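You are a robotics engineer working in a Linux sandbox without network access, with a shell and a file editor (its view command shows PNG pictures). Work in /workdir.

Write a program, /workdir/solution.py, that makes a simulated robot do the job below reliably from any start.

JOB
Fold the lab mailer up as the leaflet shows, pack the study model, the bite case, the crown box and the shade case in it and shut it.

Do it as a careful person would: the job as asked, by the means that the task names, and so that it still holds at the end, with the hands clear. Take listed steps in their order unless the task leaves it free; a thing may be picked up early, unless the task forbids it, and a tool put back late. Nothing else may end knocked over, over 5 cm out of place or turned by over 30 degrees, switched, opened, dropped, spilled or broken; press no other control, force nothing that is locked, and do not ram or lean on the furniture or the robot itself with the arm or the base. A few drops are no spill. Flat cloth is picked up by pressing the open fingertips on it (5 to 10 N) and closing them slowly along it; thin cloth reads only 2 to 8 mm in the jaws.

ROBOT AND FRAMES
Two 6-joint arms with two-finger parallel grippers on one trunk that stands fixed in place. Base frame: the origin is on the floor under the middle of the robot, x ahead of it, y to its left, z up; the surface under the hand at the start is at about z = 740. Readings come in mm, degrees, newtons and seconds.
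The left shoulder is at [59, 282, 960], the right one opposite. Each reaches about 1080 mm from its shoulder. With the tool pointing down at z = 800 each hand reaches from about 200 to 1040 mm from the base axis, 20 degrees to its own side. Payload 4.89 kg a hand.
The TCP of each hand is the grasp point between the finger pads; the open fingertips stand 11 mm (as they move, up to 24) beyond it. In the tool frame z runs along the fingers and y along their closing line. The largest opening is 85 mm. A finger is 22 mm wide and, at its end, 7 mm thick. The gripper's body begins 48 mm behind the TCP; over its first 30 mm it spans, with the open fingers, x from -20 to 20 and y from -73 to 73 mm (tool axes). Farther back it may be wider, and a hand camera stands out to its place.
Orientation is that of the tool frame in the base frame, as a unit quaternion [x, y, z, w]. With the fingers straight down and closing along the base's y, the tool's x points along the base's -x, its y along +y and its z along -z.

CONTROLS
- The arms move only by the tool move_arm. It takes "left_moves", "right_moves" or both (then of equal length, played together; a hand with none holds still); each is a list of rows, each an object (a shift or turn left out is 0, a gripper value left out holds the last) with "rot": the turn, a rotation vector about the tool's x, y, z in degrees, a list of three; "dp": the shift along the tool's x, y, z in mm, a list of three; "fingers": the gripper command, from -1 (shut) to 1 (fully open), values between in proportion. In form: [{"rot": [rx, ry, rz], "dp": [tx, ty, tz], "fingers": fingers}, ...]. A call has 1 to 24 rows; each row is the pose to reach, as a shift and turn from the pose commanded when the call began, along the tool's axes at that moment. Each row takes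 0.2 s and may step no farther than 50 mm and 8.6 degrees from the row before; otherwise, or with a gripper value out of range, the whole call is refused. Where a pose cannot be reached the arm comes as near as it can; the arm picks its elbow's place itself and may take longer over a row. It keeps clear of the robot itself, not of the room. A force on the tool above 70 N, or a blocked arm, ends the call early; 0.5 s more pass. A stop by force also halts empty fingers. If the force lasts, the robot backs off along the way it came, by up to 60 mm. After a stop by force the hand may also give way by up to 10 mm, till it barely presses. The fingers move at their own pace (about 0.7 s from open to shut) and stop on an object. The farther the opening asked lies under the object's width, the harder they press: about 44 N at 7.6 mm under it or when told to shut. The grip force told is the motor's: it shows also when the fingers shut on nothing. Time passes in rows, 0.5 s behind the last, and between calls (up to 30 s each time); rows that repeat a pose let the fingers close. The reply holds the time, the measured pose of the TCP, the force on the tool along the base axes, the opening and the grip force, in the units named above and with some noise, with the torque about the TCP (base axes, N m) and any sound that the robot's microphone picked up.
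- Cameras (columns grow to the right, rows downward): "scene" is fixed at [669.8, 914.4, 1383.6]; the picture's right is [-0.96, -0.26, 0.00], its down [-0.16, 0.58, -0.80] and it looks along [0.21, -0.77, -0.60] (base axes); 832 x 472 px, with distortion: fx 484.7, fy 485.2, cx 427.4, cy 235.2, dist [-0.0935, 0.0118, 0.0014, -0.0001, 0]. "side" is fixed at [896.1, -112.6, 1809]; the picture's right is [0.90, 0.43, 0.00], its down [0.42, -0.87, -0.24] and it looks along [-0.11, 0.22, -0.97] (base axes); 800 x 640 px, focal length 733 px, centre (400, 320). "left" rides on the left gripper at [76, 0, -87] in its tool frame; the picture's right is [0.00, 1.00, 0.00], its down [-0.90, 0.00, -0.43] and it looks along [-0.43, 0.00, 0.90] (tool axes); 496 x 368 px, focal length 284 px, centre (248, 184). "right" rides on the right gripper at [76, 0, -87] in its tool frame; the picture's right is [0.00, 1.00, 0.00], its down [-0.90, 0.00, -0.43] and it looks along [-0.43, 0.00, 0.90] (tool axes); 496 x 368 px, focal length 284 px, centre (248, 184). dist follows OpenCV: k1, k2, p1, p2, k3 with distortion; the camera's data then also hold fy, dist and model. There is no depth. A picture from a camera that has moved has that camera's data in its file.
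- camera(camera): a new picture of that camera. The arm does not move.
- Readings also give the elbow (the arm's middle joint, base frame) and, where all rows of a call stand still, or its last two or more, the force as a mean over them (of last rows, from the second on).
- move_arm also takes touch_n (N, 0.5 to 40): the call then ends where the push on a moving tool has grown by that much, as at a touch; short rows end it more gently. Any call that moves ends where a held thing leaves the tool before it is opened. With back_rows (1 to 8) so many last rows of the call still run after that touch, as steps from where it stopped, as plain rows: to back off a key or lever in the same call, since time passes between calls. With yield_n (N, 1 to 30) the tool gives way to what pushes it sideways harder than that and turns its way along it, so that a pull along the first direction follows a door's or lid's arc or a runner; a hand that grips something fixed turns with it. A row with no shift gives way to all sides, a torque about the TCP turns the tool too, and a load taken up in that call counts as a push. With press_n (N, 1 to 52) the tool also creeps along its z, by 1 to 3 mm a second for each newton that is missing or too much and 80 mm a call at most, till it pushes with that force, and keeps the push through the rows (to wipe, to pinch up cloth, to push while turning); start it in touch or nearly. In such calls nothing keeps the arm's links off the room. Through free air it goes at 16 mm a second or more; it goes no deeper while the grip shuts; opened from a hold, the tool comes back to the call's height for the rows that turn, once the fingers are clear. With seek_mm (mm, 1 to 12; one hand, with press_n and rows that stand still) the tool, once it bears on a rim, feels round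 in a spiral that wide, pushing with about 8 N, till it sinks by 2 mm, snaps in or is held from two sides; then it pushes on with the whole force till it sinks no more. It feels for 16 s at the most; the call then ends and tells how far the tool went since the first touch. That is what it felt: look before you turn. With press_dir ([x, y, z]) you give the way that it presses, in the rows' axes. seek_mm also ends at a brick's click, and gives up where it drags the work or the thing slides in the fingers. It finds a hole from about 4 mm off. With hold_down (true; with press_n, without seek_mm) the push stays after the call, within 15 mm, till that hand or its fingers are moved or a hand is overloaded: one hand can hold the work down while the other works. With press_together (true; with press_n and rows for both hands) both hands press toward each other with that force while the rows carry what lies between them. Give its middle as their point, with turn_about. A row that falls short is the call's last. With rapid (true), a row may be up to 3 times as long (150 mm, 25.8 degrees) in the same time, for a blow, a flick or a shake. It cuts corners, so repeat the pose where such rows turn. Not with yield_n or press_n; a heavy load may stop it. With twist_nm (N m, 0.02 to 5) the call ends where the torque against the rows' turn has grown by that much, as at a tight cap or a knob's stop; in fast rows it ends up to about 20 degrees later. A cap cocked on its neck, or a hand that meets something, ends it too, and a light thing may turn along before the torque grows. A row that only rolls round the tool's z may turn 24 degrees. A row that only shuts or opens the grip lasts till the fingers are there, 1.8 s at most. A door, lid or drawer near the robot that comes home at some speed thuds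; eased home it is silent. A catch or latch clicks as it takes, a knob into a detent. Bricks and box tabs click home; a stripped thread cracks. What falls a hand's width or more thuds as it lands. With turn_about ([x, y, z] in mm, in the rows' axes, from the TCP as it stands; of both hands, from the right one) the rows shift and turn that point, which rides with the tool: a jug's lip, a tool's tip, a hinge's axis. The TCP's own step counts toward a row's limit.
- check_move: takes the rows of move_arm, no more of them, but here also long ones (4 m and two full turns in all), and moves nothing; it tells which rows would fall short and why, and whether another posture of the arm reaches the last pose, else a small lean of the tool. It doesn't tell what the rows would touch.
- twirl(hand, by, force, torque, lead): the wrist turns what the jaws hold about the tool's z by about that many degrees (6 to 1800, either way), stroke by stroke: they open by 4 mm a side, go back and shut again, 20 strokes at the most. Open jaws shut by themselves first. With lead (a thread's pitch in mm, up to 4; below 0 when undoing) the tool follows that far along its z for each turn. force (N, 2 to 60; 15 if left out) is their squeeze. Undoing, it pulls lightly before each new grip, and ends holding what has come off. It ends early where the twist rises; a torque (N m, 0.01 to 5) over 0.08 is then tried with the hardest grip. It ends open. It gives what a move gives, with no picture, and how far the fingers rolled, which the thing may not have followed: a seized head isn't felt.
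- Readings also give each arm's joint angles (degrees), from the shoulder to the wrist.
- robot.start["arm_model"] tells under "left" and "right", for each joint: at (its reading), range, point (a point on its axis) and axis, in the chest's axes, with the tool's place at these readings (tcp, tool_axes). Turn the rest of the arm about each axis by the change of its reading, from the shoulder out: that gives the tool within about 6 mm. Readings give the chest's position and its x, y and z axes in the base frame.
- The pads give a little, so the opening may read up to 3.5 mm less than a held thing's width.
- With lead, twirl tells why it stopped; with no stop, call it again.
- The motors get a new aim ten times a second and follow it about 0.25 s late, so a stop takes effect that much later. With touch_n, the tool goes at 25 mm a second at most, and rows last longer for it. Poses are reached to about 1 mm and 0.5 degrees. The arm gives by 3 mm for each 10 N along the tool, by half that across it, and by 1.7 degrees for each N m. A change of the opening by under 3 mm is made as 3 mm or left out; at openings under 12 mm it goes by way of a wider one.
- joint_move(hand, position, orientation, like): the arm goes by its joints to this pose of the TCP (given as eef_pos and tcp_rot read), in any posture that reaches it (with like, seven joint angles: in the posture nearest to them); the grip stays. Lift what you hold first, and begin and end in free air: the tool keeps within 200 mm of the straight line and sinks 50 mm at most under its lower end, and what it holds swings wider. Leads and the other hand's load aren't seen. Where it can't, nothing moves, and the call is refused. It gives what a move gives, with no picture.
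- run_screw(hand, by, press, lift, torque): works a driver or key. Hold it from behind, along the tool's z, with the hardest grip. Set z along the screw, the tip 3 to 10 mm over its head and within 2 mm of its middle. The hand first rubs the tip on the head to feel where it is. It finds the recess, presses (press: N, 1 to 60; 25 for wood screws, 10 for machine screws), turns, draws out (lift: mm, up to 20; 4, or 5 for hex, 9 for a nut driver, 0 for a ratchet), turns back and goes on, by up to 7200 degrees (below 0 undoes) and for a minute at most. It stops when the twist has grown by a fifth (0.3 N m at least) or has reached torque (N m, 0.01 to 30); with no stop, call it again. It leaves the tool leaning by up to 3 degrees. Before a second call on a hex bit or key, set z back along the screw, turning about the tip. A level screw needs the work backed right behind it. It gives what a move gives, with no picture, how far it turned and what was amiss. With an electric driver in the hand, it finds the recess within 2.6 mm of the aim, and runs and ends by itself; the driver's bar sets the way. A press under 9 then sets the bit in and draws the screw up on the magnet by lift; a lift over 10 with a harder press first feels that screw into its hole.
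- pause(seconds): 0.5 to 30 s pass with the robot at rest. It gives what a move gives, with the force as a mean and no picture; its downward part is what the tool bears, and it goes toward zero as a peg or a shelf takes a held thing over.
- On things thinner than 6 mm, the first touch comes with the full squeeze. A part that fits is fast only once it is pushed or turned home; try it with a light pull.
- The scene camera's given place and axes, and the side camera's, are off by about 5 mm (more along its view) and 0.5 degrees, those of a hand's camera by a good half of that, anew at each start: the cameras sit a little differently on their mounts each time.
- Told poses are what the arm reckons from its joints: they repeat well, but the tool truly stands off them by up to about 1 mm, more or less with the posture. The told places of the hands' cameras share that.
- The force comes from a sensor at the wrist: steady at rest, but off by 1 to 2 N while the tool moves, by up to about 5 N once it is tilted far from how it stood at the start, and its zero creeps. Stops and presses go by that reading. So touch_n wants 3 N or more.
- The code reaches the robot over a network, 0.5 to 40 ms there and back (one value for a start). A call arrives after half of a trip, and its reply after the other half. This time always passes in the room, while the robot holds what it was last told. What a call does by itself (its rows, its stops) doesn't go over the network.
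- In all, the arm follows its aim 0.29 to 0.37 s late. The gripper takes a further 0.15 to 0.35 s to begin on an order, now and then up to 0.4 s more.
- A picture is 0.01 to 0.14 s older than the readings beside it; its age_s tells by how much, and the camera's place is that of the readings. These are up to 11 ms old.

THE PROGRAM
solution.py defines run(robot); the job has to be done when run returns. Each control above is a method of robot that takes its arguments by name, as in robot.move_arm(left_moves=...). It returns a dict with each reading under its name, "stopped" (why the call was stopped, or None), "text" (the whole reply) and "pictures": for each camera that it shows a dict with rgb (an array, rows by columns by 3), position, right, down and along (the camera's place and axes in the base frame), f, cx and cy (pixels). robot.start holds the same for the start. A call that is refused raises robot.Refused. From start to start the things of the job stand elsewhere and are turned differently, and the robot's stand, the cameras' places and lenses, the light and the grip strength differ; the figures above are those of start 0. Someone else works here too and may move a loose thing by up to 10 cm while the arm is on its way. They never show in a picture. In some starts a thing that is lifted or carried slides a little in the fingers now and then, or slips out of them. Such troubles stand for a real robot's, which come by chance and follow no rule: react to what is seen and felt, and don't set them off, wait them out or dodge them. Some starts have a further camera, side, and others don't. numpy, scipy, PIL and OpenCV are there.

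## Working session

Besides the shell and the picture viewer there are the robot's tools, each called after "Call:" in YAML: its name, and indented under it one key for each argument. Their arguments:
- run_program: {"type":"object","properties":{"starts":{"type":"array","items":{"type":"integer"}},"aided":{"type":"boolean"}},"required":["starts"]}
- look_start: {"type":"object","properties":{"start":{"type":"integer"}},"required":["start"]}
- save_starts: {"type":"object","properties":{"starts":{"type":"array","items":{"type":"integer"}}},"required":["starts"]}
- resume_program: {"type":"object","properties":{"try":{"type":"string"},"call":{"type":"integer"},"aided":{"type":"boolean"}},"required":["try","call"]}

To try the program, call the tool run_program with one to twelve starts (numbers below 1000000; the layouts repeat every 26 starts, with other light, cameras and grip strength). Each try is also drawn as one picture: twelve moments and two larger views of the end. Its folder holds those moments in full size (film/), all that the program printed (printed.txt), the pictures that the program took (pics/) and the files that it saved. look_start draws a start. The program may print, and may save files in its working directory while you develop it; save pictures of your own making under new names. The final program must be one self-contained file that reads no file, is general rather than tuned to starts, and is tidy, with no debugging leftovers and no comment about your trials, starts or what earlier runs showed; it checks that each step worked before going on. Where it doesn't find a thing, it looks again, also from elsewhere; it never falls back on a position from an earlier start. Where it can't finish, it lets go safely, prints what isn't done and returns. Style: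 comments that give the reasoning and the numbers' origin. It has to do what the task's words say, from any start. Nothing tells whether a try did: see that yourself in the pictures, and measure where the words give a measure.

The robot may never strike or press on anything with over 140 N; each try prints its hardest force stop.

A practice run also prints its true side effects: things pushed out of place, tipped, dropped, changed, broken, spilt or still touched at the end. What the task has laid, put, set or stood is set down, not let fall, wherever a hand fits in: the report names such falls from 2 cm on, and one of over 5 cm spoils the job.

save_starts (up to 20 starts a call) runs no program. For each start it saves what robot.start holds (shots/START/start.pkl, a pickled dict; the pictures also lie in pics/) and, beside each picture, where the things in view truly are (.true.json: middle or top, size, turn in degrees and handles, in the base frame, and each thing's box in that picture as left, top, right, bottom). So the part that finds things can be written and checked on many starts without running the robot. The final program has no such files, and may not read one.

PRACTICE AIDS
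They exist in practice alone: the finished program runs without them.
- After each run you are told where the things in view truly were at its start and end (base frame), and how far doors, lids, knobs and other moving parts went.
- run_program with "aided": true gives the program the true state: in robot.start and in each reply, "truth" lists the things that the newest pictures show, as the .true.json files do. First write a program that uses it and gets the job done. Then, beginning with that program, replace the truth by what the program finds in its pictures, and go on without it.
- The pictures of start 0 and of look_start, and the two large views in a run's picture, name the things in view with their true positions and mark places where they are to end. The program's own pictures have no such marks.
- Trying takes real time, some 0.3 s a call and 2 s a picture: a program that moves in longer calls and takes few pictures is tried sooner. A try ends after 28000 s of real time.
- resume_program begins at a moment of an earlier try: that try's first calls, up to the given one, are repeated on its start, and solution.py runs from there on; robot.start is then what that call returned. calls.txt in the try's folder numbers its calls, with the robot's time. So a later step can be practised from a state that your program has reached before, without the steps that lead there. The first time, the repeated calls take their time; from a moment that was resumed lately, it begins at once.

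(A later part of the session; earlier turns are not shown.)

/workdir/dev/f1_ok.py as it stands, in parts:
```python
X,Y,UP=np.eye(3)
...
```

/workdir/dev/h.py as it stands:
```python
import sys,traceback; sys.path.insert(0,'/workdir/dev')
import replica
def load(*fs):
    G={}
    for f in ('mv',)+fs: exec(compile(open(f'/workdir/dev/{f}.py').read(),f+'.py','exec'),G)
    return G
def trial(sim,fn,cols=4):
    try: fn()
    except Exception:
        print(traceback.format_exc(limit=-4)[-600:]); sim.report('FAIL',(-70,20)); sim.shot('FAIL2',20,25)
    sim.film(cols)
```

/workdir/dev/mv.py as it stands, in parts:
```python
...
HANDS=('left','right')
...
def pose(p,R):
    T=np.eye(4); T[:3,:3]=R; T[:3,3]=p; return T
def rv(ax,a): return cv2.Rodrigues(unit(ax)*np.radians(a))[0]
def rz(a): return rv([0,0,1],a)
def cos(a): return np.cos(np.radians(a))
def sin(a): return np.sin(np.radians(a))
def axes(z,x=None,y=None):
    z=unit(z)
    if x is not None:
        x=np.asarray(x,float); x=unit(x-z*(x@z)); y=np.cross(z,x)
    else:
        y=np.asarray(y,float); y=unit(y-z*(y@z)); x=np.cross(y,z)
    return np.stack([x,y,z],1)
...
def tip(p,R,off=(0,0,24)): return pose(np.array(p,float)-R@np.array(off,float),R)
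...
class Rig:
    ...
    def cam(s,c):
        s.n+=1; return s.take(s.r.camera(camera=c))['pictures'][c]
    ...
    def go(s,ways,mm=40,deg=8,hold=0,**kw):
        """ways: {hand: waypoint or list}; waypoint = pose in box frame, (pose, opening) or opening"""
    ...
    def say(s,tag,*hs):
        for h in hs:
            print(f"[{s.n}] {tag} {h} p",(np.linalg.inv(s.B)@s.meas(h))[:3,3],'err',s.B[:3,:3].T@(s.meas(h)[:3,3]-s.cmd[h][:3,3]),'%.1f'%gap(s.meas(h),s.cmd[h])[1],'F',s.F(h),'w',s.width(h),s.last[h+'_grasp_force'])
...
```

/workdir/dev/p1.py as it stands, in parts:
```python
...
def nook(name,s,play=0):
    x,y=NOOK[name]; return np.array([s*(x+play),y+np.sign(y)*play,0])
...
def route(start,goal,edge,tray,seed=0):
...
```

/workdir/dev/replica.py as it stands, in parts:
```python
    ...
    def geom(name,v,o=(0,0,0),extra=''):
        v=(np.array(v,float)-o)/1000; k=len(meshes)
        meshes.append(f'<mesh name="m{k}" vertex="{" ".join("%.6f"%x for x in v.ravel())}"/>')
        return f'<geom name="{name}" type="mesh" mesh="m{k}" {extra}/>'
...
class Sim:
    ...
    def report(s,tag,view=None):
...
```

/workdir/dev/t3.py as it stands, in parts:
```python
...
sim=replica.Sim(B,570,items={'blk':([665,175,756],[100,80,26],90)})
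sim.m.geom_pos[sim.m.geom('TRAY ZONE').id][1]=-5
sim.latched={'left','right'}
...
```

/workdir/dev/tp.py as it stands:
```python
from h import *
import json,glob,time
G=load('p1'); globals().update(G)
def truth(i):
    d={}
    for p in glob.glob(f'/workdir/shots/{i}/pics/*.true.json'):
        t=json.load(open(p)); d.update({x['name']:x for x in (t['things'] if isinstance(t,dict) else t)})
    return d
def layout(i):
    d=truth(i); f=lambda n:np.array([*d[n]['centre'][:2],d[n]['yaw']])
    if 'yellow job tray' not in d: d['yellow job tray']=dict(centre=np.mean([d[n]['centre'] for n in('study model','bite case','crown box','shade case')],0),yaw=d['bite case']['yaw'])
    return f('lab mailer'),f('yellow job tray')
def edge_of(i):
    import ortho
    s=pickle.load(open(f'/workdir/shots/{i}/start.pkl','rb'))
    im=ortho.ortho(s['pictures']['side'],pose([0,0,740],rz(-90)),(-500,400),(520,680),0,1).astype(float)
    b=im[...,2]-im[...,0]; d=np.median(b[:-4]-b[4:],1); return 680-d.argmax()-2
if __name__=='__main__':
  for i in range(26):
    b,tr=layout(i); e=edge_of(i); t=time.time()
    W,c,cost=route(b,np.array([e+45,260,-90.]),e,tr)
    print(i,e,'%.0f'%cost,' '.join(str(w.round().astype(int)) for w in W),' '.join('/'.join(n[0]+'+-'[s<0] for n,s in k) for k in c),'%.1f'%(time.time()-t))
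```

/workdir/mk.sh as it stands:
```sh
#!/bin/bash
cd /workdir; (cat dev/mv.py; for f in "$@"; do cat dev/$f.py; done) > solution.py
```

View /workdir/v/a.png

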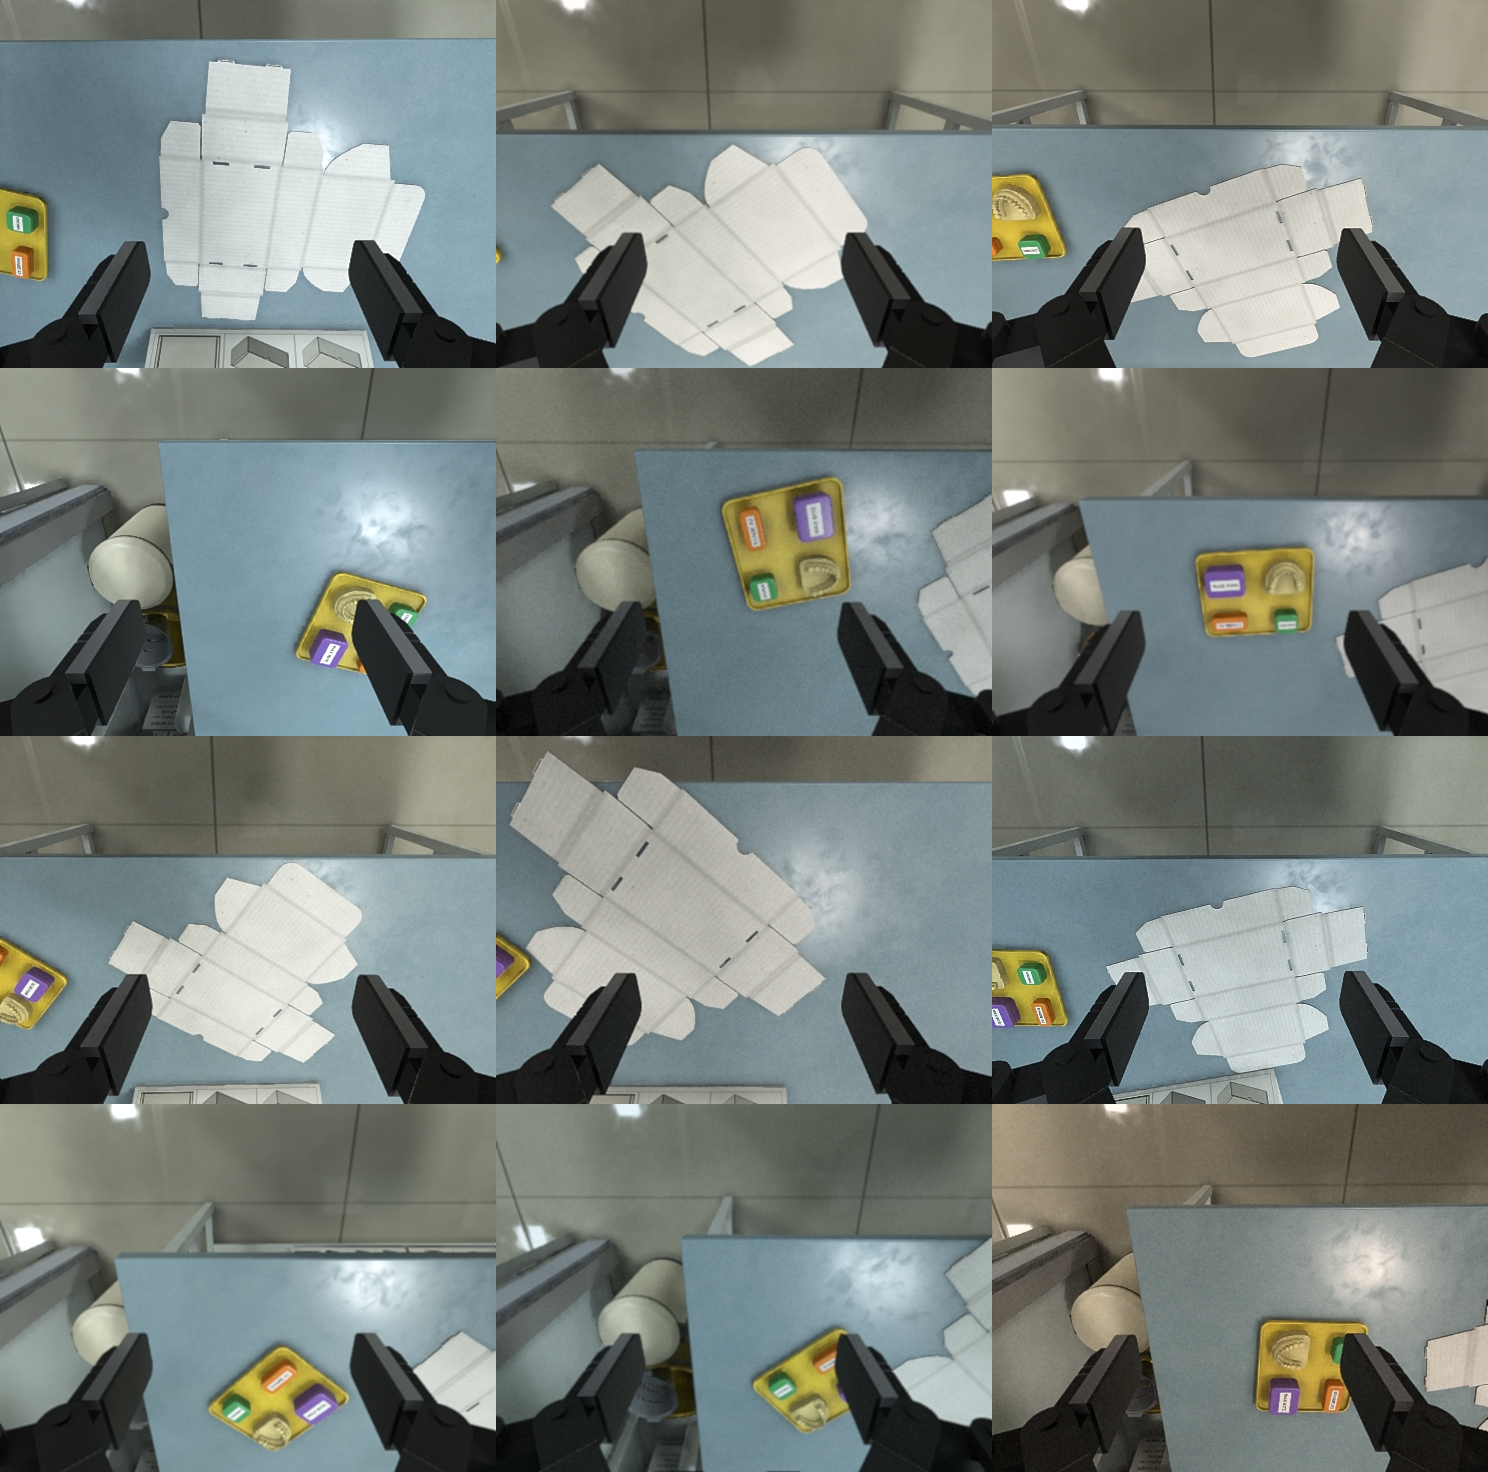

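```bash
cd /workdir && for r in 031 033 034 035; do echo == $r; grep -E "^\[" runs/${r}_start23/printed.txt | cut -c1-190 | awk 'NR%2==0 || /BW|FW|E1|done|slid|flaps|end/' | head -42; done
```

```text
== 031
[6] rests t=31 [588.0, 258.0, 744.0] -90.0 8  | F [-2.6  2.1  0.1] [-3.6 -2.8  1.1] 0.0 0.0
[8] held t=34 [589.0, 258.0, 741.0] -91.0 0 BW=7 lid=5 | F [-4.1  1.7 -0.4] [ 2.1 -4.3 30.1] 0.0 0.0
[9] 70 t=38 [589.0, 258.0, 741.0] -91.0 0 BW=60 lid=11 | F [-1.6  2.5  1.5] [ 2.2 -4.6 33.5] 0.0 0.0
[10] 135 t=43 [589.0, 258.0, 741.0] -91.0 0 BW=141 LBE=-13 lid=-6 | F [-0.2 10.9  5.4] [ 1.7 -4.7 32.7] 0.0 0.0
[12] back t=61 [588.0, 258.0, 741.0] -91.0 0 BW=83 | F [-1.3  1.4  1.6] [ 2.  -5.2 35.1] 0.0 0.0
[13] BW t=61 [588.0, 258.0, 741.0] -91.0 0 BW=83 | F [-1.3  1.4  1.6] [ 2.  -5.2 35.1] 0.0 0.0
[18] under t=73 [588.0, 258.0, 741.0] -91.0 0 BW=81 | F [ 1.3 -5.3 35.4] [-3.8 -3.4  1.5] 0.0 0.0
[20] 135 t=79 [589.0, 258.0, 741.0] -91.0 0 BW=81 FW=140 LFE=-10 RFE=-10 | F [ 1.  -3.9 34.8] [ -0.2 -10.2   6.8] 0.0 0.0
[22] front t=98 [589.0, 258.0, 741.0] -91.0 0 BW=81 FW=84 | F [ 0.6 -2.9 34.3] [-3.7 -2.8  1.5] 0.0 0.0
[23] FW t=98 [589.0, 258.0, 741.0] -91.0 0 BW=81 FW=84 | F [ 0.6 -2.9 34.3] [-3.7 -2.8  1.5] 0.0 0.0
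[29] 90 t=110 [589.0, 258.0, 741.0] -91.0 0 BW=82 FW=84 RBE=89 | F [ 0.7 -6.8 36.3] [-1.4 -1.2  1.2] 0.0 0.0
[30] 165 t=114 [589.0, 258.0, 741.0] -91.0 0 BW=73 FW=84 RBE=162 | F [ 0.1 -6.6 36.2] [-1.9 -2.7  0.7] 0.0 0.0
[31] ear t=116 [589.0, 258.0, 741.0] -91.0 0 BW=73 FW=84 RBE=86 | F [-1.4 -4.9 35.4] [-2.5 -1.4  0.6] 0.0 0.0
[33] 90 t=121 [589.0, 258.0, 741.0] -91.0 0 BW=73 FW=84 RBE=86 RFE=90 | F [-0.7 -4.5 35.2] [-0.8 -1.2  1. ] 0.0 0.0
[34] 165 t=125 [589.0, 258.0, 741.0] -91.0 0 BW=73 FW=77 RBE=86 RFE=159 | F [-0.8 -4.3 35.6] [-0.5  1.1  1.1] 0.0 0.0
[35] ear t=128 [589.0, 258.0, 741.0] -91.0 0 BW=73 FW=77 RBE=86 RFE=85 | F [-1.2 -4.3 35.3] [-2.7 -1.8  0.7] 0.0 0.0
[36] E1 t=128 [589.0, 258.0, 741.0] -91.0 0 BW=73 FW=77 RBE=86 RFE=85 | F [-1.2 -4.3 35.3] [-2.7 -1.8  0.7] 0.0 0.0
[42] 90 t=142 [590.0, 259.0, 741.0] -91.0 0 BW=83 FW=77 LBE=90 RBE=86 RFE=85 | F [-2.3  1.7  0. ] [ 7.3 -8.2 35. ] 0.0 0.0
[43] 165 t=146 [590.0, 259.0, 741.0] -91.0 0 BW=74 FW=77 LBE=163 RBE=86 RFE=85 | F [-1.   0.5 -1.4] [ 7.2 -7.8 34.9] 0.0 0.0
[44] ear t=148 [590.0, 259.0, 741.0] -91.0 0 BW=74 FW=77 LBE=86 RBE=86 RFE=85 | F [-1.1  1.1  0.2] [ 7.  -7.3 34.9] 0.0 0.0
[46] 90 t=153 [590.0, 259.0, 741.0] -91.0 0 BW=74 FW=84 LBE=86 LFE=91 RBE=86 RFE=85 | F [-2.8  0.9 -0.5] [ 6.4 -7.1 34.9] 0.0 0.0
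[47] 165 t=157 [590.0, 259.0, 741.0] -91.0 0 BW=74 FW=78 LBE=86 LFE=161 RBE=86 RFE=85 | F [-0.5  0.9  2.2] [ 6.1 -6.8 34.5] 0.0 0.0
[48] ear t=160 [590.0, 259.0, 741.0] -91.0 0 BW=74 FW=78 LBE=86 LFE=86 RBE=86 RFE=85 | F [-1.5  1.5 -0.2] [ 6.7 -7.  34.9] 0.0 0.0
[49] ears done t=160 [590.0, 259.0, 741.0] -91.0 0 BW=74 FW=78 LBE=86 LFE=86 RBE=86 RFE=85 | F [-1.5  1.5 -0.2] [ 6.7 -7.  34.9] 0.0 0.0
== 033
[3] on ears t=165 [590.0, 259.0, 741.0] -91.0 0 BW=74 FW=82 LBE=86 LFE=85 RBE=86 RFE=85 | F [-0.8  1.   2.9] [ 5.9 -5.7 34.1] 65.6 0.0
[4] raised t=180 [590.0, 259.0, 741.0] -91.0 0 BW=87 FW=92 LBE=86 LFE=86 RBE=86 RFE=85 | F [ 0.1 -0.2  7. ] [ 4.6 -5.  34.1] 20.0 0.0
[5] left t=181 [590.0, 259.0, 741.0] -91.0 0 BW=83 FW=84 LBE=86 LFE=86 RBE=86 RFE=85 | F [-0.6  0.7 -0.8] [ 5.  -5.2 34.3] 23.2 0.0
[6] under t=186 [590.0, 259.0, 741.0] -91.0 0 BW=83 FW=84 LBE=86 LFE=86 RBE=86 RFE=85 | F [-2.5  2.  -0.1] [ 4.8 -5.2 33.9] 0.0 0.0
[7] up t=190 [590.0, 259.0, 741.0] -91.0 0 BW=83 FW=84 LBE=89 LFE=89 LIW=6 LOW=89 LWT=7 RBE=86 RFE=85 | F [-3.7  2.5  1. ] [ 4.5 -4.8 34. ] 0.0 0.0
[8] opened t=192 [590.0, 259.0, 741.0] -91.0 0 BW=83 FW=84 LBE=89 LFE=89 LIW=4 LOW=87 LWT=5 RBE=86 RFE=85 | F [-3.9  2.6  1.7] [ 4.4 -4.8 34. ] 52.4 0.0
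[9] 60 t=195 [590.0, 259.0, 741.0] -91.0 0 BW=83 FW=83 LBE=94 LFE=94 LIW=13 LOW=91 LWT=46 RBE=86 RFE=85 | F [-2.9  2.9  1.9] [ 3.9 -4.8 34.1] 52.4 0.0
[10] vertical t=198 [590.0, 259.0, 741.0] -91.0 0 BW=83 FW=84 LBE=93 LFE=93 LIW=25 LOW=90 LWT=86 RBE=86 RFE=85 | F [-0.1 -0.4  1.5] [ 3.5 -4.4 33.9] 52.4 0.0
[11] down t=199 [590.0, 260.0, 741.0] -91.0 0 BW=84 FW=84 LBE=92 LFE=92 LIW=52 LOW=90 LWT=89 RBE=86 RFE=85 | F [0.6 0.2 1.5] [ 4.2 -4.8 34.2] 36.4 0.0
[12] leaned t=201 [591.0, 259.0, 741.0] -91.0 0 BW=85 FW=85 LBE=91 LFE=91 LIW=66 LOW=90 LWT=94 RBE=86 RFE=85 | F [-3.1 -0.5  3.8] [ 4.  -3.6 34.1] 28.0 0.0
[13] pinch t=204 [593.0, 259.0, 743.0] -92.0 3 BW=84 FW=84 LBE=90 LFE=90 LIW=110 LOW=90 LWT=70 RBE=86 RFE=85 | F [  0.7  -0.9 -14.6] [ 3.7 -2.3 35.7] 9.6 0.0
[14] pinch2 t=205 [592.0, 260.0, 741.0] -92.0 0 BW=84 FW=84 LBE=90 LFE=90 LIW=100 LOW=90 LWT=80 RBE=86 RFE=85 | F [-0.2  1.6  8.3] [ 1.6 -1.1 33. ] 9.6 0.0
[15] pressed t=207 [592.0, 260.0, 741.0] -92.0 0 BW=88 FW=88 LBE=90 LFE=90 LIW=87 LOW=90 LWT=93 RBE=86 RFE=85 | F [ 0.8  0.4 35.2] [-0.   0.4 32.8] 9.6 0.0
[15]  left p [-95.2  27.1  32.4] err [0. 0. 0.] 0.0 F [ 0.8  0.4 35.2] w 9.6 8.8
[18] off t=213 [592.0, 260.0, 741.0] -92.0 0 BW=88 FW=88 LBE=90 LFE=90 LIW=87 LOW=90 LWT=92 RBE=86 RFE=85 | F [-1.3  0.9 -2.5] [ 1.8 -1.1 34.7] 60.4 0.0
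[24] under t=222 [592.0, 259.0, 741.0] -92.0 0 BW=88 FW=88 LBE=90 LFE=90 LIW=87 LOW=90 LWT=92 RBE=86 RFE=85 | F [-1.8 -4.8 35.8] [-3.7 -2.4  1.4] 0.0 0.0
[25] up t=228 [592.0, 259.0, 741.0] -92.0 0 BW=88 FW=88 LBE=90 LFE=90 LIW=87 LOW=90 LWT=92 RBE=86 RFE=85 RIW=6 RWT=6 | F [-2.2 -4.7 35.9] [-3.9 -2.6  2.5] 0.0 0.0
[26] opened t=230 [592.0, 259.0, 741.0] -92.0 0 BW=88 FW=88 LBE=90 LFE=90 LIW=87 LOW=90 LWT=92 RBE=89 RFE=85 RIW=4 ROW=87 RWT=4 | F [-1.9 -4.7 35.8] [-3.9 -2.4  2.7] 0.0 52.8
[27] 60 t=233 [592.0, 259.0, 741.0] -92.0 0 BW=88 FW=88 LBE=90 LFE=90 LIW=87 LOW=90 LWT=92 RBE=90 RFE=90 RIW=13 ROW=90 RWT=46 | F [-1.9 -4.  35.9] [-1.4 -0.9  2.8] 0.0 52.8
[28] vertical t=235 [592.0, 259.0, 741.0] -92.0 0 BW=88 FW=88 LBE=90 LFE=90 LIW=87 LOW=90 LWT=92 RBE=89 RFE=89 RIW=9 ROW=89 RWT=97 | F [-3.6 -2.9 34.1] [ 7.2 -3.5  7.8] 0.0 52.0
[29] down t=237 [592.0, 259.0, 741.0] -92.0 0 BW=88 FW=88 LBE=90 LFE=90 LIW=87 LOW=90 LWT=92 RBE=90 RFE=90 RIW=42 ROW=90 RWT=99 | F [-1.9 -5.1 34.1] [-1.6  0.3  2.1] 0.0 36.4
[30] leaned t=239 [593.0, 259.0, 741.0] -91.0 0 BW=88 FW=88 LBE=90 LFE=90 LIW=87 LOW=90 LWT=92 RBE=90 RFE=90 RIW=59 ROW=90 RWT=99 | F [-1.7 -3.9 33.2] [-1.6 -2.6  3.6] 0.0 28.8
[31] pinch t=241 [593.0, 259.0, 741.0] -91.0 0 BW=88 FW=88 LBE=90 LFE=90 LIW=87 LOW=90 LWT=92 RBE=90 RFE=90 RIW=110 ROW=90 RWT=70 | F [-1.5 -4.6 34.2] [ -5.   -0.8 -11.8] 0.0 9.2
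[32] pinch2 t=243 [593.0, 259.0, 741.0] -91.0 0 BW=88 FW=88 LBE=90 LFE=90 LIW=87 LOW=90 LWT=92 RBE=90 RFE=90 RIW=107 ROW=90 RWT=73 | F [-2.4 -4.1 34.7] [ 2.6 -6.  16.1] 0.0 9.6
[33] pressed t=245 [593.0, 259.0, 741.0] -91.0 0 BW=89 FW=88 LBE=90 LFE=90 LIW=87 LOW=90 LWT=92 RBE=90 RFE=90 RIW=90 ROW=90 RWT=90 | F [-2.4 -3.7 34.3] [ 2.7 -4.3 29.2] 0.0 9.6
[33]  right p [95.1 26.8 33.4] err [0. 0. 0.] 0.0 F [ 2.7 -4.3 29.2] w 9.6 7.8
[36] off t=249 [593.0, 259.0, 741.0] -91.0 0 BW=89 FW=88 LBE=90 LFE=90 LIW=87 LOW=90 LWT=92 RBE=90 RFE=90 RIW=90 ROW=90 RWT=89 | F [-2.2 -4.8 35.2] [-1.9 -1.3 -0.3] 0.0 60.0
[37] end t=249 [593.0, 259.0, 741.0] -91.0 0 BW=89 FW=88 LBE=90 LFE=90 LIW=87 LOW=90 LWT=92 RBE=90 RFE=90 RIW=90 ROW=90 RWT=89 | F [-2.2 -4.8 35.2] [-1.9 -1.3 -0.3] 0.0 60.0
== 034
[8] slid t=258 [668.0, 177.0, 741.0] -91.0 0 BW=89 FW=89 LBE=90 LIW=87 LOW=90 LWT=92 RBE=90 RFE=90 RIW=87 ROW=90 RWT=92 | F [-1.   1.6 -1. ] [-1.6 -1.6 -0.1] 0.0 50.0
[9] slid t=258 [668.0, 177.0, 741.0] -91.0 0 BW=89 FW=89 LBE=90 LIW=87 LOW=90 LWT=92 RBE=90 RFE=90 RIW=87 ROW=90 RWT=92 | F [-1.   1.6 -1. ] [-1.6 -1.6 -0.1] 0.0 50.0
[12] top held t=268 [667.0, 176.0, 742.0] -91.0 0 BW=89 FW=89 LBE=90 LIW=87 LOW=90 LWT=92 RBE=90 RFE=90 RIW=87 ROW=90 RWT=92 | F [ 0.3  0.4 -0.1] [-3.2 -1.5  1.4] 2.8 54.0
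[13] behind t=270 [667.0, 177.0, 742.0] -91.0 0 BW=90 FW=89 LBE=90 LIW=87 LOW=90 LWT=92 RBE=90 RFE=90 RIW=87 ROW=90 RWT=92 | F [0.2 0.  0.4] [-4.4 -1.6  2.8] 2.8 54.0
[14] 60 t=273 [666.0, 178.0, 742.0] -92.0 0 BW=90 FW=89 LBE=90 LIW=87 LOW=90 LWT=92 RBE=90 RFE=90 RIW=87 RLW=55 ROW=90 RWT=92 | F [-2.2 -1.3  0.7] [-2.2 -0.1  2.2] 3.2 54.8
[15] 124 t=275 [667.0, 177.0, 742.0] -91.0 0 BW=90 FW=89 LBE=90 LIW=87 LOW=90 LWT=92 RBE=90 RFE=90 RIW=87 RLW=127 ROW=90 RWT=92 | F [-1.6  0.3  0.6] [-3.2 -2.   2.7] 3.2 54.0
[16] pinched t=283 [669.0, 175.0, 742.0] -91.0 0 BW=90 FW=89 LBE=90 LIW=87 LOW=90 LWT=92 RBE=90 RFE=90 RIW=87 RLW=172 ROW=90 RWT=92 | F [0.4 2.8 0. ] [-5.7 -4.3  2.6] 3.2 7.2
[19] tuck t=290 [671.0, 175.0, 741.0] -90.0 0 BW=91 FW=89 LBE=90 LIW=87 LOW=90 LWT=92 RBE=90 RFE=90 RIW=87 RLW=172 ROW=90 RWT=92 TF=104 | F [-0.1  1.9  5.4] [-5.  -2.1  2.8] 50.4 7.6
[20] tuck free t=293 [670.0, 176.0, 742.0] -91.0 0 BW=91 FW=89 LBE=90 LIW=87 LOW=90 LWT=92 RBE=90 RFE=90 RIW=87 RLW=172 ROW=90 RWT=92 TF=53 | F [-1.5  1.4  0.5] [-4.3 -1.5  3. ] 53.6 6.8
[21] behind t=296 [670.0, 176.0, 742.0] -91.0 0 BW=91 FW=89 LBE=90 LIW=87 LOW=90 LWT=92 RBE=90 RFE=90 RIW=87 RLW=172 ROW=90 RWT=92 TF=53 | F [-3.7  2.7  2. ] [-5.2 -1.8  2.7] 53.6 6.8
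[22] 60 t=298 [667.0, 173.0, 742.0] -89.0 0 BW=91 FW=89 LBE=90 LIW=87 LLW=52 LOW=90 LWT=92 RBE=90 RFE=90 RIW=87 RLW=172 ROW=90 RWT=92 TF=53 | F [-5.2  4.6  1.1] [-2.8 -3.3  2.4] 54.0 7.2
[23] 124 t=301 [669.0, 175.0, 742.0] -90.0 0 BW=91 FW=89 LBE=90 LIW=87 LLW=122 LOW=90 LWT=92 RBE=90 RFE=90 RIW=87 RLW=172 ROW=90 RWT=92 TF=53 | F [-5.1  2.1  1.4] [-3.1 -1.9  2.7] 54.0 6.8
[24] pinched t=304 [668.0, 176.0, 742.0] -90.0 0 BW=91 FW=89 LBE=90 LIW=87 LLW=172 LOW=90 LWT=92 RBE=90 RFE=90 RIW=87 RLW=172 ROW=90 RWT=92 TF=53 | F [-3.5  3.1  1.3] [-4.7 -2.4  3.1] 6.4 6.
[27] wings t=310 [674.0, 178.0, 741.0] -91.0 0 BW=91 FW=89 LBE=90 LIW=87 LLW=99 LOW=90 LWT=92 RBE=90 RFE=90 RIW=87 RLW=104 ROW=90 RWT=92 TF=53 | F [-3.8  2.7  1.3] [-5.  -1.7  2.4] 62.4 62.0
[28] flaps t=310 [674.0, 178.0, 741.0] -91.0 0 BW=91 FW=89 LBE=90 LIW=87 LLW=99 LOW=90 LWT=92 RBE=90 RFE=90 RIW=87 RLW=104 ROW=90 RWT=92 TF=53 | F [-3.8  2.7  1.3] [-5.  -1.7  2.4] 62.4 62.0
[31] held t=318 [674.0, 178.0, 741.0] -91.0 0 BW=90 FW=89 LBE=90 LIW=87 LLW=99 LOW=90 LWT=92 RBE=90 RFE=90 RIW=87 RLW=104 ROW=90 RWT=92 TF=53 | F [ 0.1  0.4 -0.1] [-1.5 -4.3 25.1] 0.0 48.4
[32] 62 t=323 [674.0, 178.0, 741.0] -91.0 0 BW=90 FW=90 LBE=90 LIW=87 LLW=99 LOW=90 LWT=92 lid=60 RBE=90 RFE=90 RIW=87 RLW=104 ROW=90 RWT=92 TF=53 | F [-0.3  1.7  1.7] [-1.5 -4.1 25.1] 0.0 4
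[33] free t=324 [674.0, 178.0, 741.0] -91.0 0 BW=90 FW=90 LBE=90 LIW=87 LLW=99 LOW=90 LWT=92 lid=30 RBE=90 RFE=90 RIW=87 RLW=103 ROW=90 RWT=92 TF=52 | F [ 0.3 -0.1 -0.2] [-2.9 -2.2 24.3] 64.
[34] both t=326 [674.0, 178.0, 741.0] -91.0 0 BW=90 FW=90 LBE=90 LIW=87 LLW=99 LOW=90 LWT=92 lid=36 RBE=90 RFE=90 RIW=87 RLW=103 ROW=90 RWT=92 TF=64 | F [-0.3 -0.8  2. ] [-3.3 -2.5 25.3] 51.
[35] folded t=330 [674.0, 178.0, 741.0] -91.0 0 BW=90 FW=90 LBE=90 LIW=87 LLW=99 LOW=90 LWT=92 lid=52 RBE=90 RFE=90 RIW=87 RLW=103 ROW=90 RWT=92 TF=104 | F [ 0.4 -2.   0.9] [-3.2 -2.3 24.5] 
[36] entered t=332 [674.0, 178.0, 741.0] -91.0 0 BW=90 FW=90 LBE=90 LIW=87 LLW=99 LOW=90 LWT=92 lid=61 RBE=90 RFE=90 RIW=87 RLW=103 ROW=90 RWT=92 TF=102 | F [ 0.2 -2.7  5.1] [-2.9 -2.4 24.1]
[37] let go t=334 [674.0, 178.0, 741.0] -91.0 0 BW=90 FW=89 LBE=90 LIW=87 LLW=99 LOW=90 LWT=92 lid=61 RBE=90 RFE=90 RIW=87 RLW=103 ROW=90 RWT=92 TF=83 | F [-0.6 -0.3  0.8] [-3.1 -2.4 24.4] 6
[38] 86 t=336 [674.0, 178.0, 741.0] -91.0 0 BW=90 FW=89 LBE=90 LIW=87 LLW=99 LOW=90 LWT=92 lid=84 RBE=90 RFE=90 RIW=87 RLW=103 ROW=90 RWT=92 TF=58 | F [0.1 1.3 1.9] [-3.5 -3.1 24.6] 62.4 48.
[39] pressed t=338 [674.0, 178.0, 741.0] -91.0 0 BW=90 FW=90 LBE=90 LIW=87 LLW=99 LOW=90 LWT=92 lid=86 RBE=90 RFE=90 RIW=87 RLW=103 ROW=90 RWT=92 TF=48 | F [-1.   0.9  8.1] [-3.6 -2.4 24.1] 
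[40] dwelt t=348 [674.0, 178.0, 741.0] -91.0 0 BW=90 FW=91 LBE=90 LIW=87 LLW=99 LOW=90 LWT=92 lid=86 RBE=90 RFE=90 RIW=87 RLW=103 ROW=90 RWT=92 TF=48 | F [-0.9  1.1  7.3] [-3.5 -2.8 24.1] 62
[41] released t=350 [674.0, 178.0, 741.0] -91.0 0 BW=90 FW=91 LBE=90 LIW=87 LLW=99 LOW=90 LWT=92 lid=62 RBE=90 RFE=90 RIW=87 RLW=103 ROW=90 RWT=92 TF=48 | F [ 0.6  0.7 -0.1] [-3.2 -3.1 24.5]
[44] end t=359 [674.0, 179.0, 741.0] -91.0 0 BW=90 FW=91 LBE=90 LIW=87 LLW=99 LOW=90 LWT=92 lid=53 RBE=90 RFE=90 RIW=87 RLW=103 ROW=90 RWT=92 TF=49 | F [0.2 0.4 0. ] [-4.8 -2.2  2.2] 62.0 48
[46] end t=359 [674.0, 179.0, 741.0] -91.0 0 BW=90 FW=91 LBE=90 LFE=90 LIW=87 LLW=99 LOW=90 LWT=92 lid=53 RBE=90 RFE=90 RIW=87 RLW=103 ROW=90 RWT=92 TF=49 | F [0.2 0.4 0. ] [-4.8 -2.2  2.2] 
== 035
[2] both t=326 [674.0, 178.0, 741.0] -91.0 0 FW=90 LLW=99 lid=36 RBE=90 RFE=90 RIW=87 RLW=103 ROW=90 RWT=92 TF=62 | F [-0.1 -0.4  2.3] [-3.  -2.2 24.7] 51.2 48.4
[4] folded t=331 [674.0, 178.0, 741.0] -91.0 0 FW=90 LLW=99 lid=54 RBE=90 RFE=90 RIW=87 RLW=103 ROW=90 RWT=92 TF=115 | F [-0.1 -3.8  1.7] [-3.2 -2.6 24.3] 42.0 48.4
[5] entered t=334 [674.0, 178.0, 741.0] -91.0 0 FW=90 LLW=99 lid=66 RBE=90 RFE=90 RIW=87 RLW=103 ROW=90 RWT=92 TF=115 | F [-0.9 -2.4  3.6] [-3.4 -2.1 24.6] 40.4 48.4
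[6] let go t=335 [674.0, 178.0, 741.0] -91.0 0 FW=89 LLW=99 lid=66 RBE=90 RFE=90 RIW=87 RLW=103 ROW=90 RWT=92 TF=104 | F [-0.9  2.3  0.6] [-3.5 -2.8 24.7] 61.2 48.4
[7] 86 t=338 [674.0, 178.0, 741.0] -91.0 0 FW=89 LLW=99 lid=86 RBE=90 RFE=90 RIW=87 RLW=103 ROW=90 RWT=92 TF=93 | F [-0.9  0.1  2.4] [-3.3 -2.7 24.2] 61.2 48.4
[8] pressed t=339 [674.0, 178.0, 741.0] -91.0 0 FW=89 LLW=99 lid=91 RBE=90 RFE=90 RIW=87 RLW=103 ROW=90 RWT=92 TF=88 | F [-0.4  0.1  3.7] [-3.3 -2.3 24.3] 61.6 48.4
[9] dwelt t=350 [674.0, 178.0, 741.0] -91.0 0 FW=89 LLW=99 lid=91 RBE=90 RFE=90 RIW=87 RLW=103 ROW=90 RWT=92 TF=88 | F [-0.7  0.3  3.5] [-3.4 -2.4 24.3] 61.6 48.4
[10] released t=352 [674.0, 178.0, 741.0] -91.0 0 FW=89 LLW=99 LWT=92 lid=91 RBE=90 RFE=90 RIW=87 RLW=103 ROW=90 RWT=92 TF=88 | F [-0.2  0.3  0. ] [-3.2 -2.6 25.1] 60.8 48.4
[13] end t=361 [674.0, 178.0, 741.0] -91.0 0 FW=89 LIW=87 LLW=99 LOW=90 LWT=92 lid=91 RBE=90 RFE=90 RIW=87 RLW=103 ROW=90 RWT=92 TF=88 | F [-0.1  0.2 -0.6] [-4.7 -1.7  2.5] 60.8 48.0
[15] end t=361 [674.0, 178.0, 741.0] -91.0 0 FW=89 LIW=87 LLW=99 LOW=90 LWT=92 lid=91 RBE=90 RFE=90 RIW=87 RLW=103 ROW=90 RWT=92 TF=88 | F [-0.1  0.2 -0.6] [-4.7 -1.7  2.5] 60.8 48.0
```

```bash
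cd /workdir && cat > dev/p2.py <<'E'
DOWN=axes(-UP,x=-X)
def flat(p): return pose([p[0],p[1],740],rz(p[2]))
def view(target,dist,turn=0,tilt=0):
    """hand pose whose camera has the target in the middle of the part that the fingers leave free"""
    R=rz(turn)@rv(Y,-tilt)@DOWN
    return pose(np.array(target,float)-dist*R@[-sin(14),0,cos(14)]-R@[76,0,-87],R)
PARK={'left':pose([600,400,960],DOWN),'right':pose([600,-130,960],DOWN)}
def carry(g,poses,cage,play=2):
    """two fingertips in opposite nooks take the card through the poses"""
    g.B=np.eye(4); mid=flat((poses[0]+poses[-1])/2); ways={}
    for h,c,side in zip(HANDS,cage,(1,-1)):
        home=[60,420*side,740]-(mid@[*nook(*c),1])[:3]
        R=axes(-UP,x=Y*np.sign(home@mid[:3,1]))
        ways[h]=lambda p,gap,z,c=c,R=R:flat(p)@tip(nook(*c,gap)+z*UP,R)
    def both(*steps): return {h:[(ways[h](*st),0) for st in steps] for h in HANDS}
    g.go(both((poses[0],10,60),(poses[0],10,12)))
    g.go(both((poses[0],10,-1.2)),mm=4,hold=2); g.say('down',*HANDS)
    g.go(both((poses[0],play,-1.2)),mm=4)
    for a,b in zip(poses,poses[1:]):
        g.go(both(*[(p,play,-1.2) for p in np.linspace(a,b,int(abs(b-a)[2]/3)+2)[1:]]),mm=10); g.say('leg',*HANDS)
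    g.go(both((poses[-1],play,-1.2),(poses[-1],play+4,0),(poses[-1],play+4,60)),mm=20)
def truth_pose(g,n='lab mailer'):
    m=g.truth[n]; p=np.array([*m['centre'][:2],m['yaw']],float)
    if n=='lab mailer' and 'lab mailer tuck flap' in g.truth and abs(g.truth['lab mailer back wall'].get('now',0))<3:
        d=np.subtract(g.truth['lab mailer tuck flap']['centre'],m['centre']); y=np.degrees(np.arctan2(-d[0],d[1]))
        if abs(y-p[2])<1: p[2]=y
    return p
def snap(g,tag,h,T,other=None):
    g.B=np.eye(4); g.go({h:(T,85),**(other or {})},hold=2); p=g.cam(h)
    g.log.append((tag,h,p,dict(g.truth))); return p
def position(g,edge):
    snap(g,'first','left',view([780,230,740],440),{'right':(view([760,-170,740],400),85)})
    snap(g,'first','right',g.cmd['right'])
    p=truth_pose(g); c=(flat(p)@[0,50,0,1])[:3]
    snap(g,'cal','left',view(c+[0,60,0],360,-70)); snap(g,'cal','left',view(c+[-40,0,0],360,60))
    snap(g,'cal','right',view([780,60,740],360,90),{'left':PARK['left']}); snap(g,'cal','right',view([740,40,740],360,-30))
    g.go({'right':PARK['right']})
    tray=truth_pose(g,'yellow job tray')
    W,cages,cost=route(p,np.array([edge+45,260,-90.]),edge,tray); print('route',W,cages,cost)
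    i=0
    while i<3:
        j=i+1
        while j<3 and cages[j]==cages[i]: j+=1
        carry(g,np.concatenate([[p],W[i+1:j+1]]),cages[i]); i=j
        snap(g,'moved','left',view(flat(W[j])[:3,3]+[50,40,0],400),{'right':PARK['right']}); p=truth_pose(g); print('at',p,'aim',W[j])
    carry(g,np.array([p,[edge+17,260,-90]]),(('back',-1),('back',1)),.5)
    snap(g,'placed','left',view([edge+110,260,740],380),{'right':PARK['right']}); print('placed',truth_pose(g),edge+17)
E
cat > dev/t4.py <<'E'
from h import *
import tp
G=load('f1','p1','p2'); globals().update(G)
for i in map(int,sys.argv[1:]):
    b,tr=tp.layout(i); e=tp.edge_of(i); st=pickle.load(open(f'/workdir/shots/{i}/start.pkl','rb'))
    sim=replica.Sim(flat(b),e); sim.m.geom_pos[sim.m.geom('TRAY ZONE').id][1]=-5
    g=Rig(sim); g.log=[]; g.truth['yellow job tray']=dict(centre=tr,yaw=tr[2]); g.truth['lab mailer back wall']={'now':9}
    G['truth_pose']=lambda g,n='lab mailer':np.array([*g.truth[n]['centre'][:2],g.truth[n]['yaw']],float)
    print('---',i)
    trial(sim,lambda:position(g,e)); sim.report('end')
E
cd dev && time python t4.py 0 7 16 21 2>&1 | grep -v "^\[" | cut -c1-300
```

```text
--- 0
route [[823.  262.   -5. ]
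 [711.2 260.8  -5.9]
 [705.1 169.7 -23.6]
 [621.  260.  -90. ]] [(('tuck', 1), ('front', -1)), (('tuck', 1), ('front', -1)), (('tuck', -1), ('front', 1))] 365.9750954642239
  STOP 17 the force on the tool passed its limit
es[i]); i=j
    ~~~~~^^^^^^^^^^^^^^^^^^^^^^^^^^^^^^^^^^^^^^^^^^^^^
  File "p2.py", line 20, in carry
    g.go(both(*[(p,play,-1.2) for p in np.linspace(a,b,int(abs(b-a)[2]/3)+2)[1:]]),mm=10); g.say('leg',*HANDS)
    ~~~~^^^^^^^^^^^^^^^^^^^^^^^^^^^^^^^^^^^^^^^^^^^^^^^^^^^^^^^^^^^^^^^^^^^^^^^^^^^^^^^^^
  File "mv.py", line 93, in go
    return s.play(paths,**kw)
           ~~~~~~^^^^^^^^^^^^
  File "mv.py", line 70, in play
    if 'limit' in why or 'blocked' in why: raise SystemError('force stop')
                                           ^^^^^^^^^^^^^^^^^^^^^^^^^^^^^^^
SystemError: force stop

== FAIL t=25 [743.  259.7 741.6] yaw -5.4 
     touch: L pad > table 27, R pad > table 27, L pad > lid 2, L backing > tuck flap 8, R pad > L outer wall 1
== end t=25 [743.  259.7 741.6] yaw -5.4 
--- 7
route [[847.  263.   55. ]
 [756.6 252.2  55.3]
 [702.  173.3 -23.7]
 [618.  260.  -90. ]] [(('tuck', 1), ('front', -1)), (('tuck', 1), ('front', -1)), (('tuck', -1), ('front', 1))] 457.3923582661839
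at [702.1 172.3 -23.2] aim [702.  173.3 -23.7]
at [617.3 260.1 -89.7] aim [618. 260. -90.]
placed [591.1 260.  -90. ] 590
== end t=71 [591.1 260.  741.4] yaw -90.0 
     touch: L pad > table 46, R pad > table 49, L pad > lid 3, L backing > tuck flap 7, R pad > L outer wall 1, R backing > L front ear 3, R backing > R front ear 7, L backing > L back ear 6, R backing > R back ear 6, R pad > R outer wall 1, L pad > L outer wall 1
--- 16
route [[ 738.   270.  -144. ]
 [ 635.2  272.9 -126. ]
 [ 616.2  260.2  -95.8]
 [ 606.   260.   -90. ]] [(('front', -1), ('back', 1)), (('front', -1), ('back', 1)), (('front', -1), ('back', 1))] 34.260019605453145
at [609.3 260.3 -90.8] aim [606. 260. -90.]
placed [579.1 260.  -90. ] 578
== end t=43 [579.1 260.  741.4] yaw -90.0 
     touch: L pad > table 41, R pad > table 27, L backing > L front ear 10, R backing > R back ear 8, R pad > R outer wall 2, L backing > L back ear 7, L pad > L outer wall 1
--- 21
route [[861.  190.   54. ]
 [803.7 180.7  53.4]
 [744.4 121.8 -27.3]
 [665.  260.  -90. ]] [(('tuck', 1), ('front', -1)), (('tuck', 1), ('front', -1)), (('back', -1), ('front', 1))] 142.41694092721207
  STOP 17 the force on the tool passed its limit
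es[i]); i=j
    ~~~~~^^^^^^^^^^^^^^^^^^^^^^^^^^^^^^^^^^^^^^^^^^^^^
  File "p2.py", line 20, in carry
    g.go(both(*[(p,play,-1.2) for p in np.linspace(a,b,int(abs(b-a)[2]/3)+2)[1:]]),mm=10); g.say('leg',*HANDS)
    ~~~~^^^^^^^^^^^^^^^^^^^^^^^^^^^^^^^^^^^^^^^^^^^^^^^^^^^^^^^^^^^^^^^^^^^^^^^^^^^^^^^^^
  File "mv.py", line 93, in go
    return s.play(paths,**kw)
           ~~~~~~^^^^^^^^^^^^
  File "mv.py", line 70, in play
    if 'limit' in why or 'blocked' in why: raise SystemError('force stop')
                                           ^^^^^^^^^^^^^^^^^^^^^^^^^^^^^^^
SystemError: force stop

== FAIL t=25 [850.7 187.3 741.5] yaw 54.0 
     touch: L pad > table 45, R pad > table 52, L backing > tuck flap 3, R pad > L outer wall 1
== end t=25 [850.7 187.3 741.5] yaw 54.0 
real	0m39.265s
user	0m39.660s
sys	0m0.140s
```

```bash
cd /workdir && sed -i "s/^NOOK=.*/NOOK={'front':(148.5+6.5,-56.5-11),'back':(148.5+6.5,56.5+11),'tuck':(82.5+6.5,227+11)}/" dev/p1.py && sed -i 's/-1\.2)/LOW)/g; s/^DOWN=/LOW=-1\nDOWN=/' dev/p2.py && sed -i "s/^for i in map/G['LOW']=.4\nfor i in map/" dev/t4.py && cd dev && (python t4.py 0 1 2 3 4 5 6 7 8 9 10 11 12 > ../v/o1.txt 2>&1 & python t4.py 13 14 15 16 17 18 19 20 21 22 23 24 25 > ../v/o2.txt 2>&1; wait); cat ../v/o1.txt ../v/o2.txt | grep -E "^(---|at|placed|  STOP|     WARN)" | cut -c1-200 | tr '\n' ' ' | sed 's/---/\n/g'
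```

```text
 0 at [708.6 174.2 -20.1] aim [704.  170.8 -23.9] at [621.4 258.4 -88.6] aim [621. 260. -90.] placed [593.5 259.8 -90. ] 593 
 1 at [625.7 258.9 -92.5] aim [617. 260. -90.] placed [589.5 259.2 -90. ] 589 
 2 at [699.8 178.7 -20.3] aim [703.3 168.7 -23.9] at [620.5 258.5 -88.7] aim [620. 260. -90.] placed [592.5 259.9 -90. ] 592 
 3 at [618.4 257.8 -91.4] aim [614. 260. -90.] placed [586.5 259.1 -90. ] 586 
 4 at [699.  149.7 -18.2] aim [702.8 139.8 -21.8] at [614.7 258.2 -88.6] aim [616. 260. -90.] placed [588.5 259.8 -90. ] 588 
 5 at [748.7 126.  -23.9] aim [743.9 122.9 -27.7] at [654.4 259.1 -87.5] aim [663. 260. -90.] placed [635.5 260.3 -90. ] 635 
 6 at [749.4  90.2 -20.5] aim [752.9  80.1 -24.2] at [665.4 257.9 -88.7] aim [669. 260. -90.] placed [641.5 259.7 -90. ] 641 
 7 at [698.4 181.2 -20.3] aim [701.7 171.2 -23.9] at [619.  258.5 -88.7] aim [618. 260. -90.] placed [590.5 259.9 -90. ] 590 
 8 at [624.4 259.8 -87.4] aim [617. 260. -90.] placed [589.5 260.4 -90. ] 589 
 9 at [612.1 259.4 -87.5] aim [612. 260. -90.] placed [584.5 260.3 -90. ] 584 
 10 at [623.7 259.7 -87.5] aim [615. 260. -90.] placed [587.5 260.3 -90. ] 587 
 11 at [683.4 198.6 -19.1] aim [687.5 188.4 -22.7] at [622.7 258.6 -88.7] aim [621. 260. -90.] placed [593.5 259.9 -90. ] 593 
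 12 at [702.7 167.2 -18.6] aim [706.5 157.3 -22.2] at [617.9 258.4 -88.6] aim [618. 260. -90.] placed [590.5 259.8 -90. ] 590 
 13 at [671.8 259.4 -93. ] aim [662. 260. -90.] placed [634.5 259.2 -90. ] 634 
 14 at [618.7 258.6 -88.2] aim [612. 260. -90.] placed [584.5 259.9 -90. ] 584 
 15 at [741.3 125.9 -23.4] aim [744.2 115.8 -27. ] at [661.6 258.1 -88.7] aim [664. 260. -90.] placed [636.5 259.7 -90. ] 636 
 16 at [614.5 259.8 -92.7] aim [606. 260. -90.] placed [578.5 259.5 -90. ] 578 
 17 at [623.  259.4 -87.7] aim [615. 260. -90.] placed [587.5 260.2 -90. ] 587 
 18 at [624.5 260.6 -87.6] aim [618. 260. -90.] placed [590.5 260.6 -90. ] 590 
 19 at [695.6 158.6 -15.6] aim [699.9 148.8 -19.2] at [609.1 258.4 -88.6] aim [610. 260. -90.] placed [582.5 259.8 -90. ] 582 
 20 at [625.5 259.6 -87.6] aim [617. 260. -90.] placed [589.5 260.4 -90. ] 589 
 21 at [745.2 116.8 -23. ] aim [748.1 106.7 -26.6] at [656.2 259.  -87.5] aim [665. 260. -90.] placed [637.5 260.3 -90. ] 637 
 22 at [628.2 259.5 -87.7] aim [620. 260. -90.] placed [592.5 260.3 -90. ] 592 
 23 at [619.1 259.1 -92.7] aim [610. 260. -90.] placed [582.5 259.2 -90. ] 582 
 24 at [678.1 259.5 -93. ] aim [669. 260. -90.] placed [641.5 259.3 -90. ] 641 
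 25 at [711.2 167.1 -19.7] aim [706.6 163.6 -23.5] at [618.8 258.4 -88.6] aim [619. 260. -90.] placed [591.5 259.8 -90. ] 591 
```

```bash
cd /workdir && cat > dev/x5.py <<'E'
def crude_edge(c):
    Xg,Yg=np.meshgrid(np.arange(520,680.),np.arange(-100,600.,2)); d=np.stack([Xg,Yg,0*Xg+740],-1)-c['position']; z=d@c['along']
    im=cv2.remap(c['rgb'],(c['f']*(d@c['right'])/z+c['cx']-.5).astype('f4'),(c['f']*(d@c['down'])/z+c['cy']-.5).astype('f4'),cv2.INTER_LINEAR).astype(float)
    b=im[...,2]-im[...,0]; return 522+np.median(b[:,4:]-b[:,:-4],0).argmax()
def run(robot):
    g=Rig(robot); g.log=[]
    try:
        edge=crude_edge(snap(g,'first','left',view([780,230,740],440),{'right':(view([760,-170,740],400),85)})); print('edge',edge)
        position(g,edge)
    finally: pickle.dump(g.log,open('log.pkl','wb'))
E
sed -i "/^    snap(g,'first','left'/d" dev/p2.py; ./mk.sh f1 p1 p2 x5
```

```text
(no output)
```

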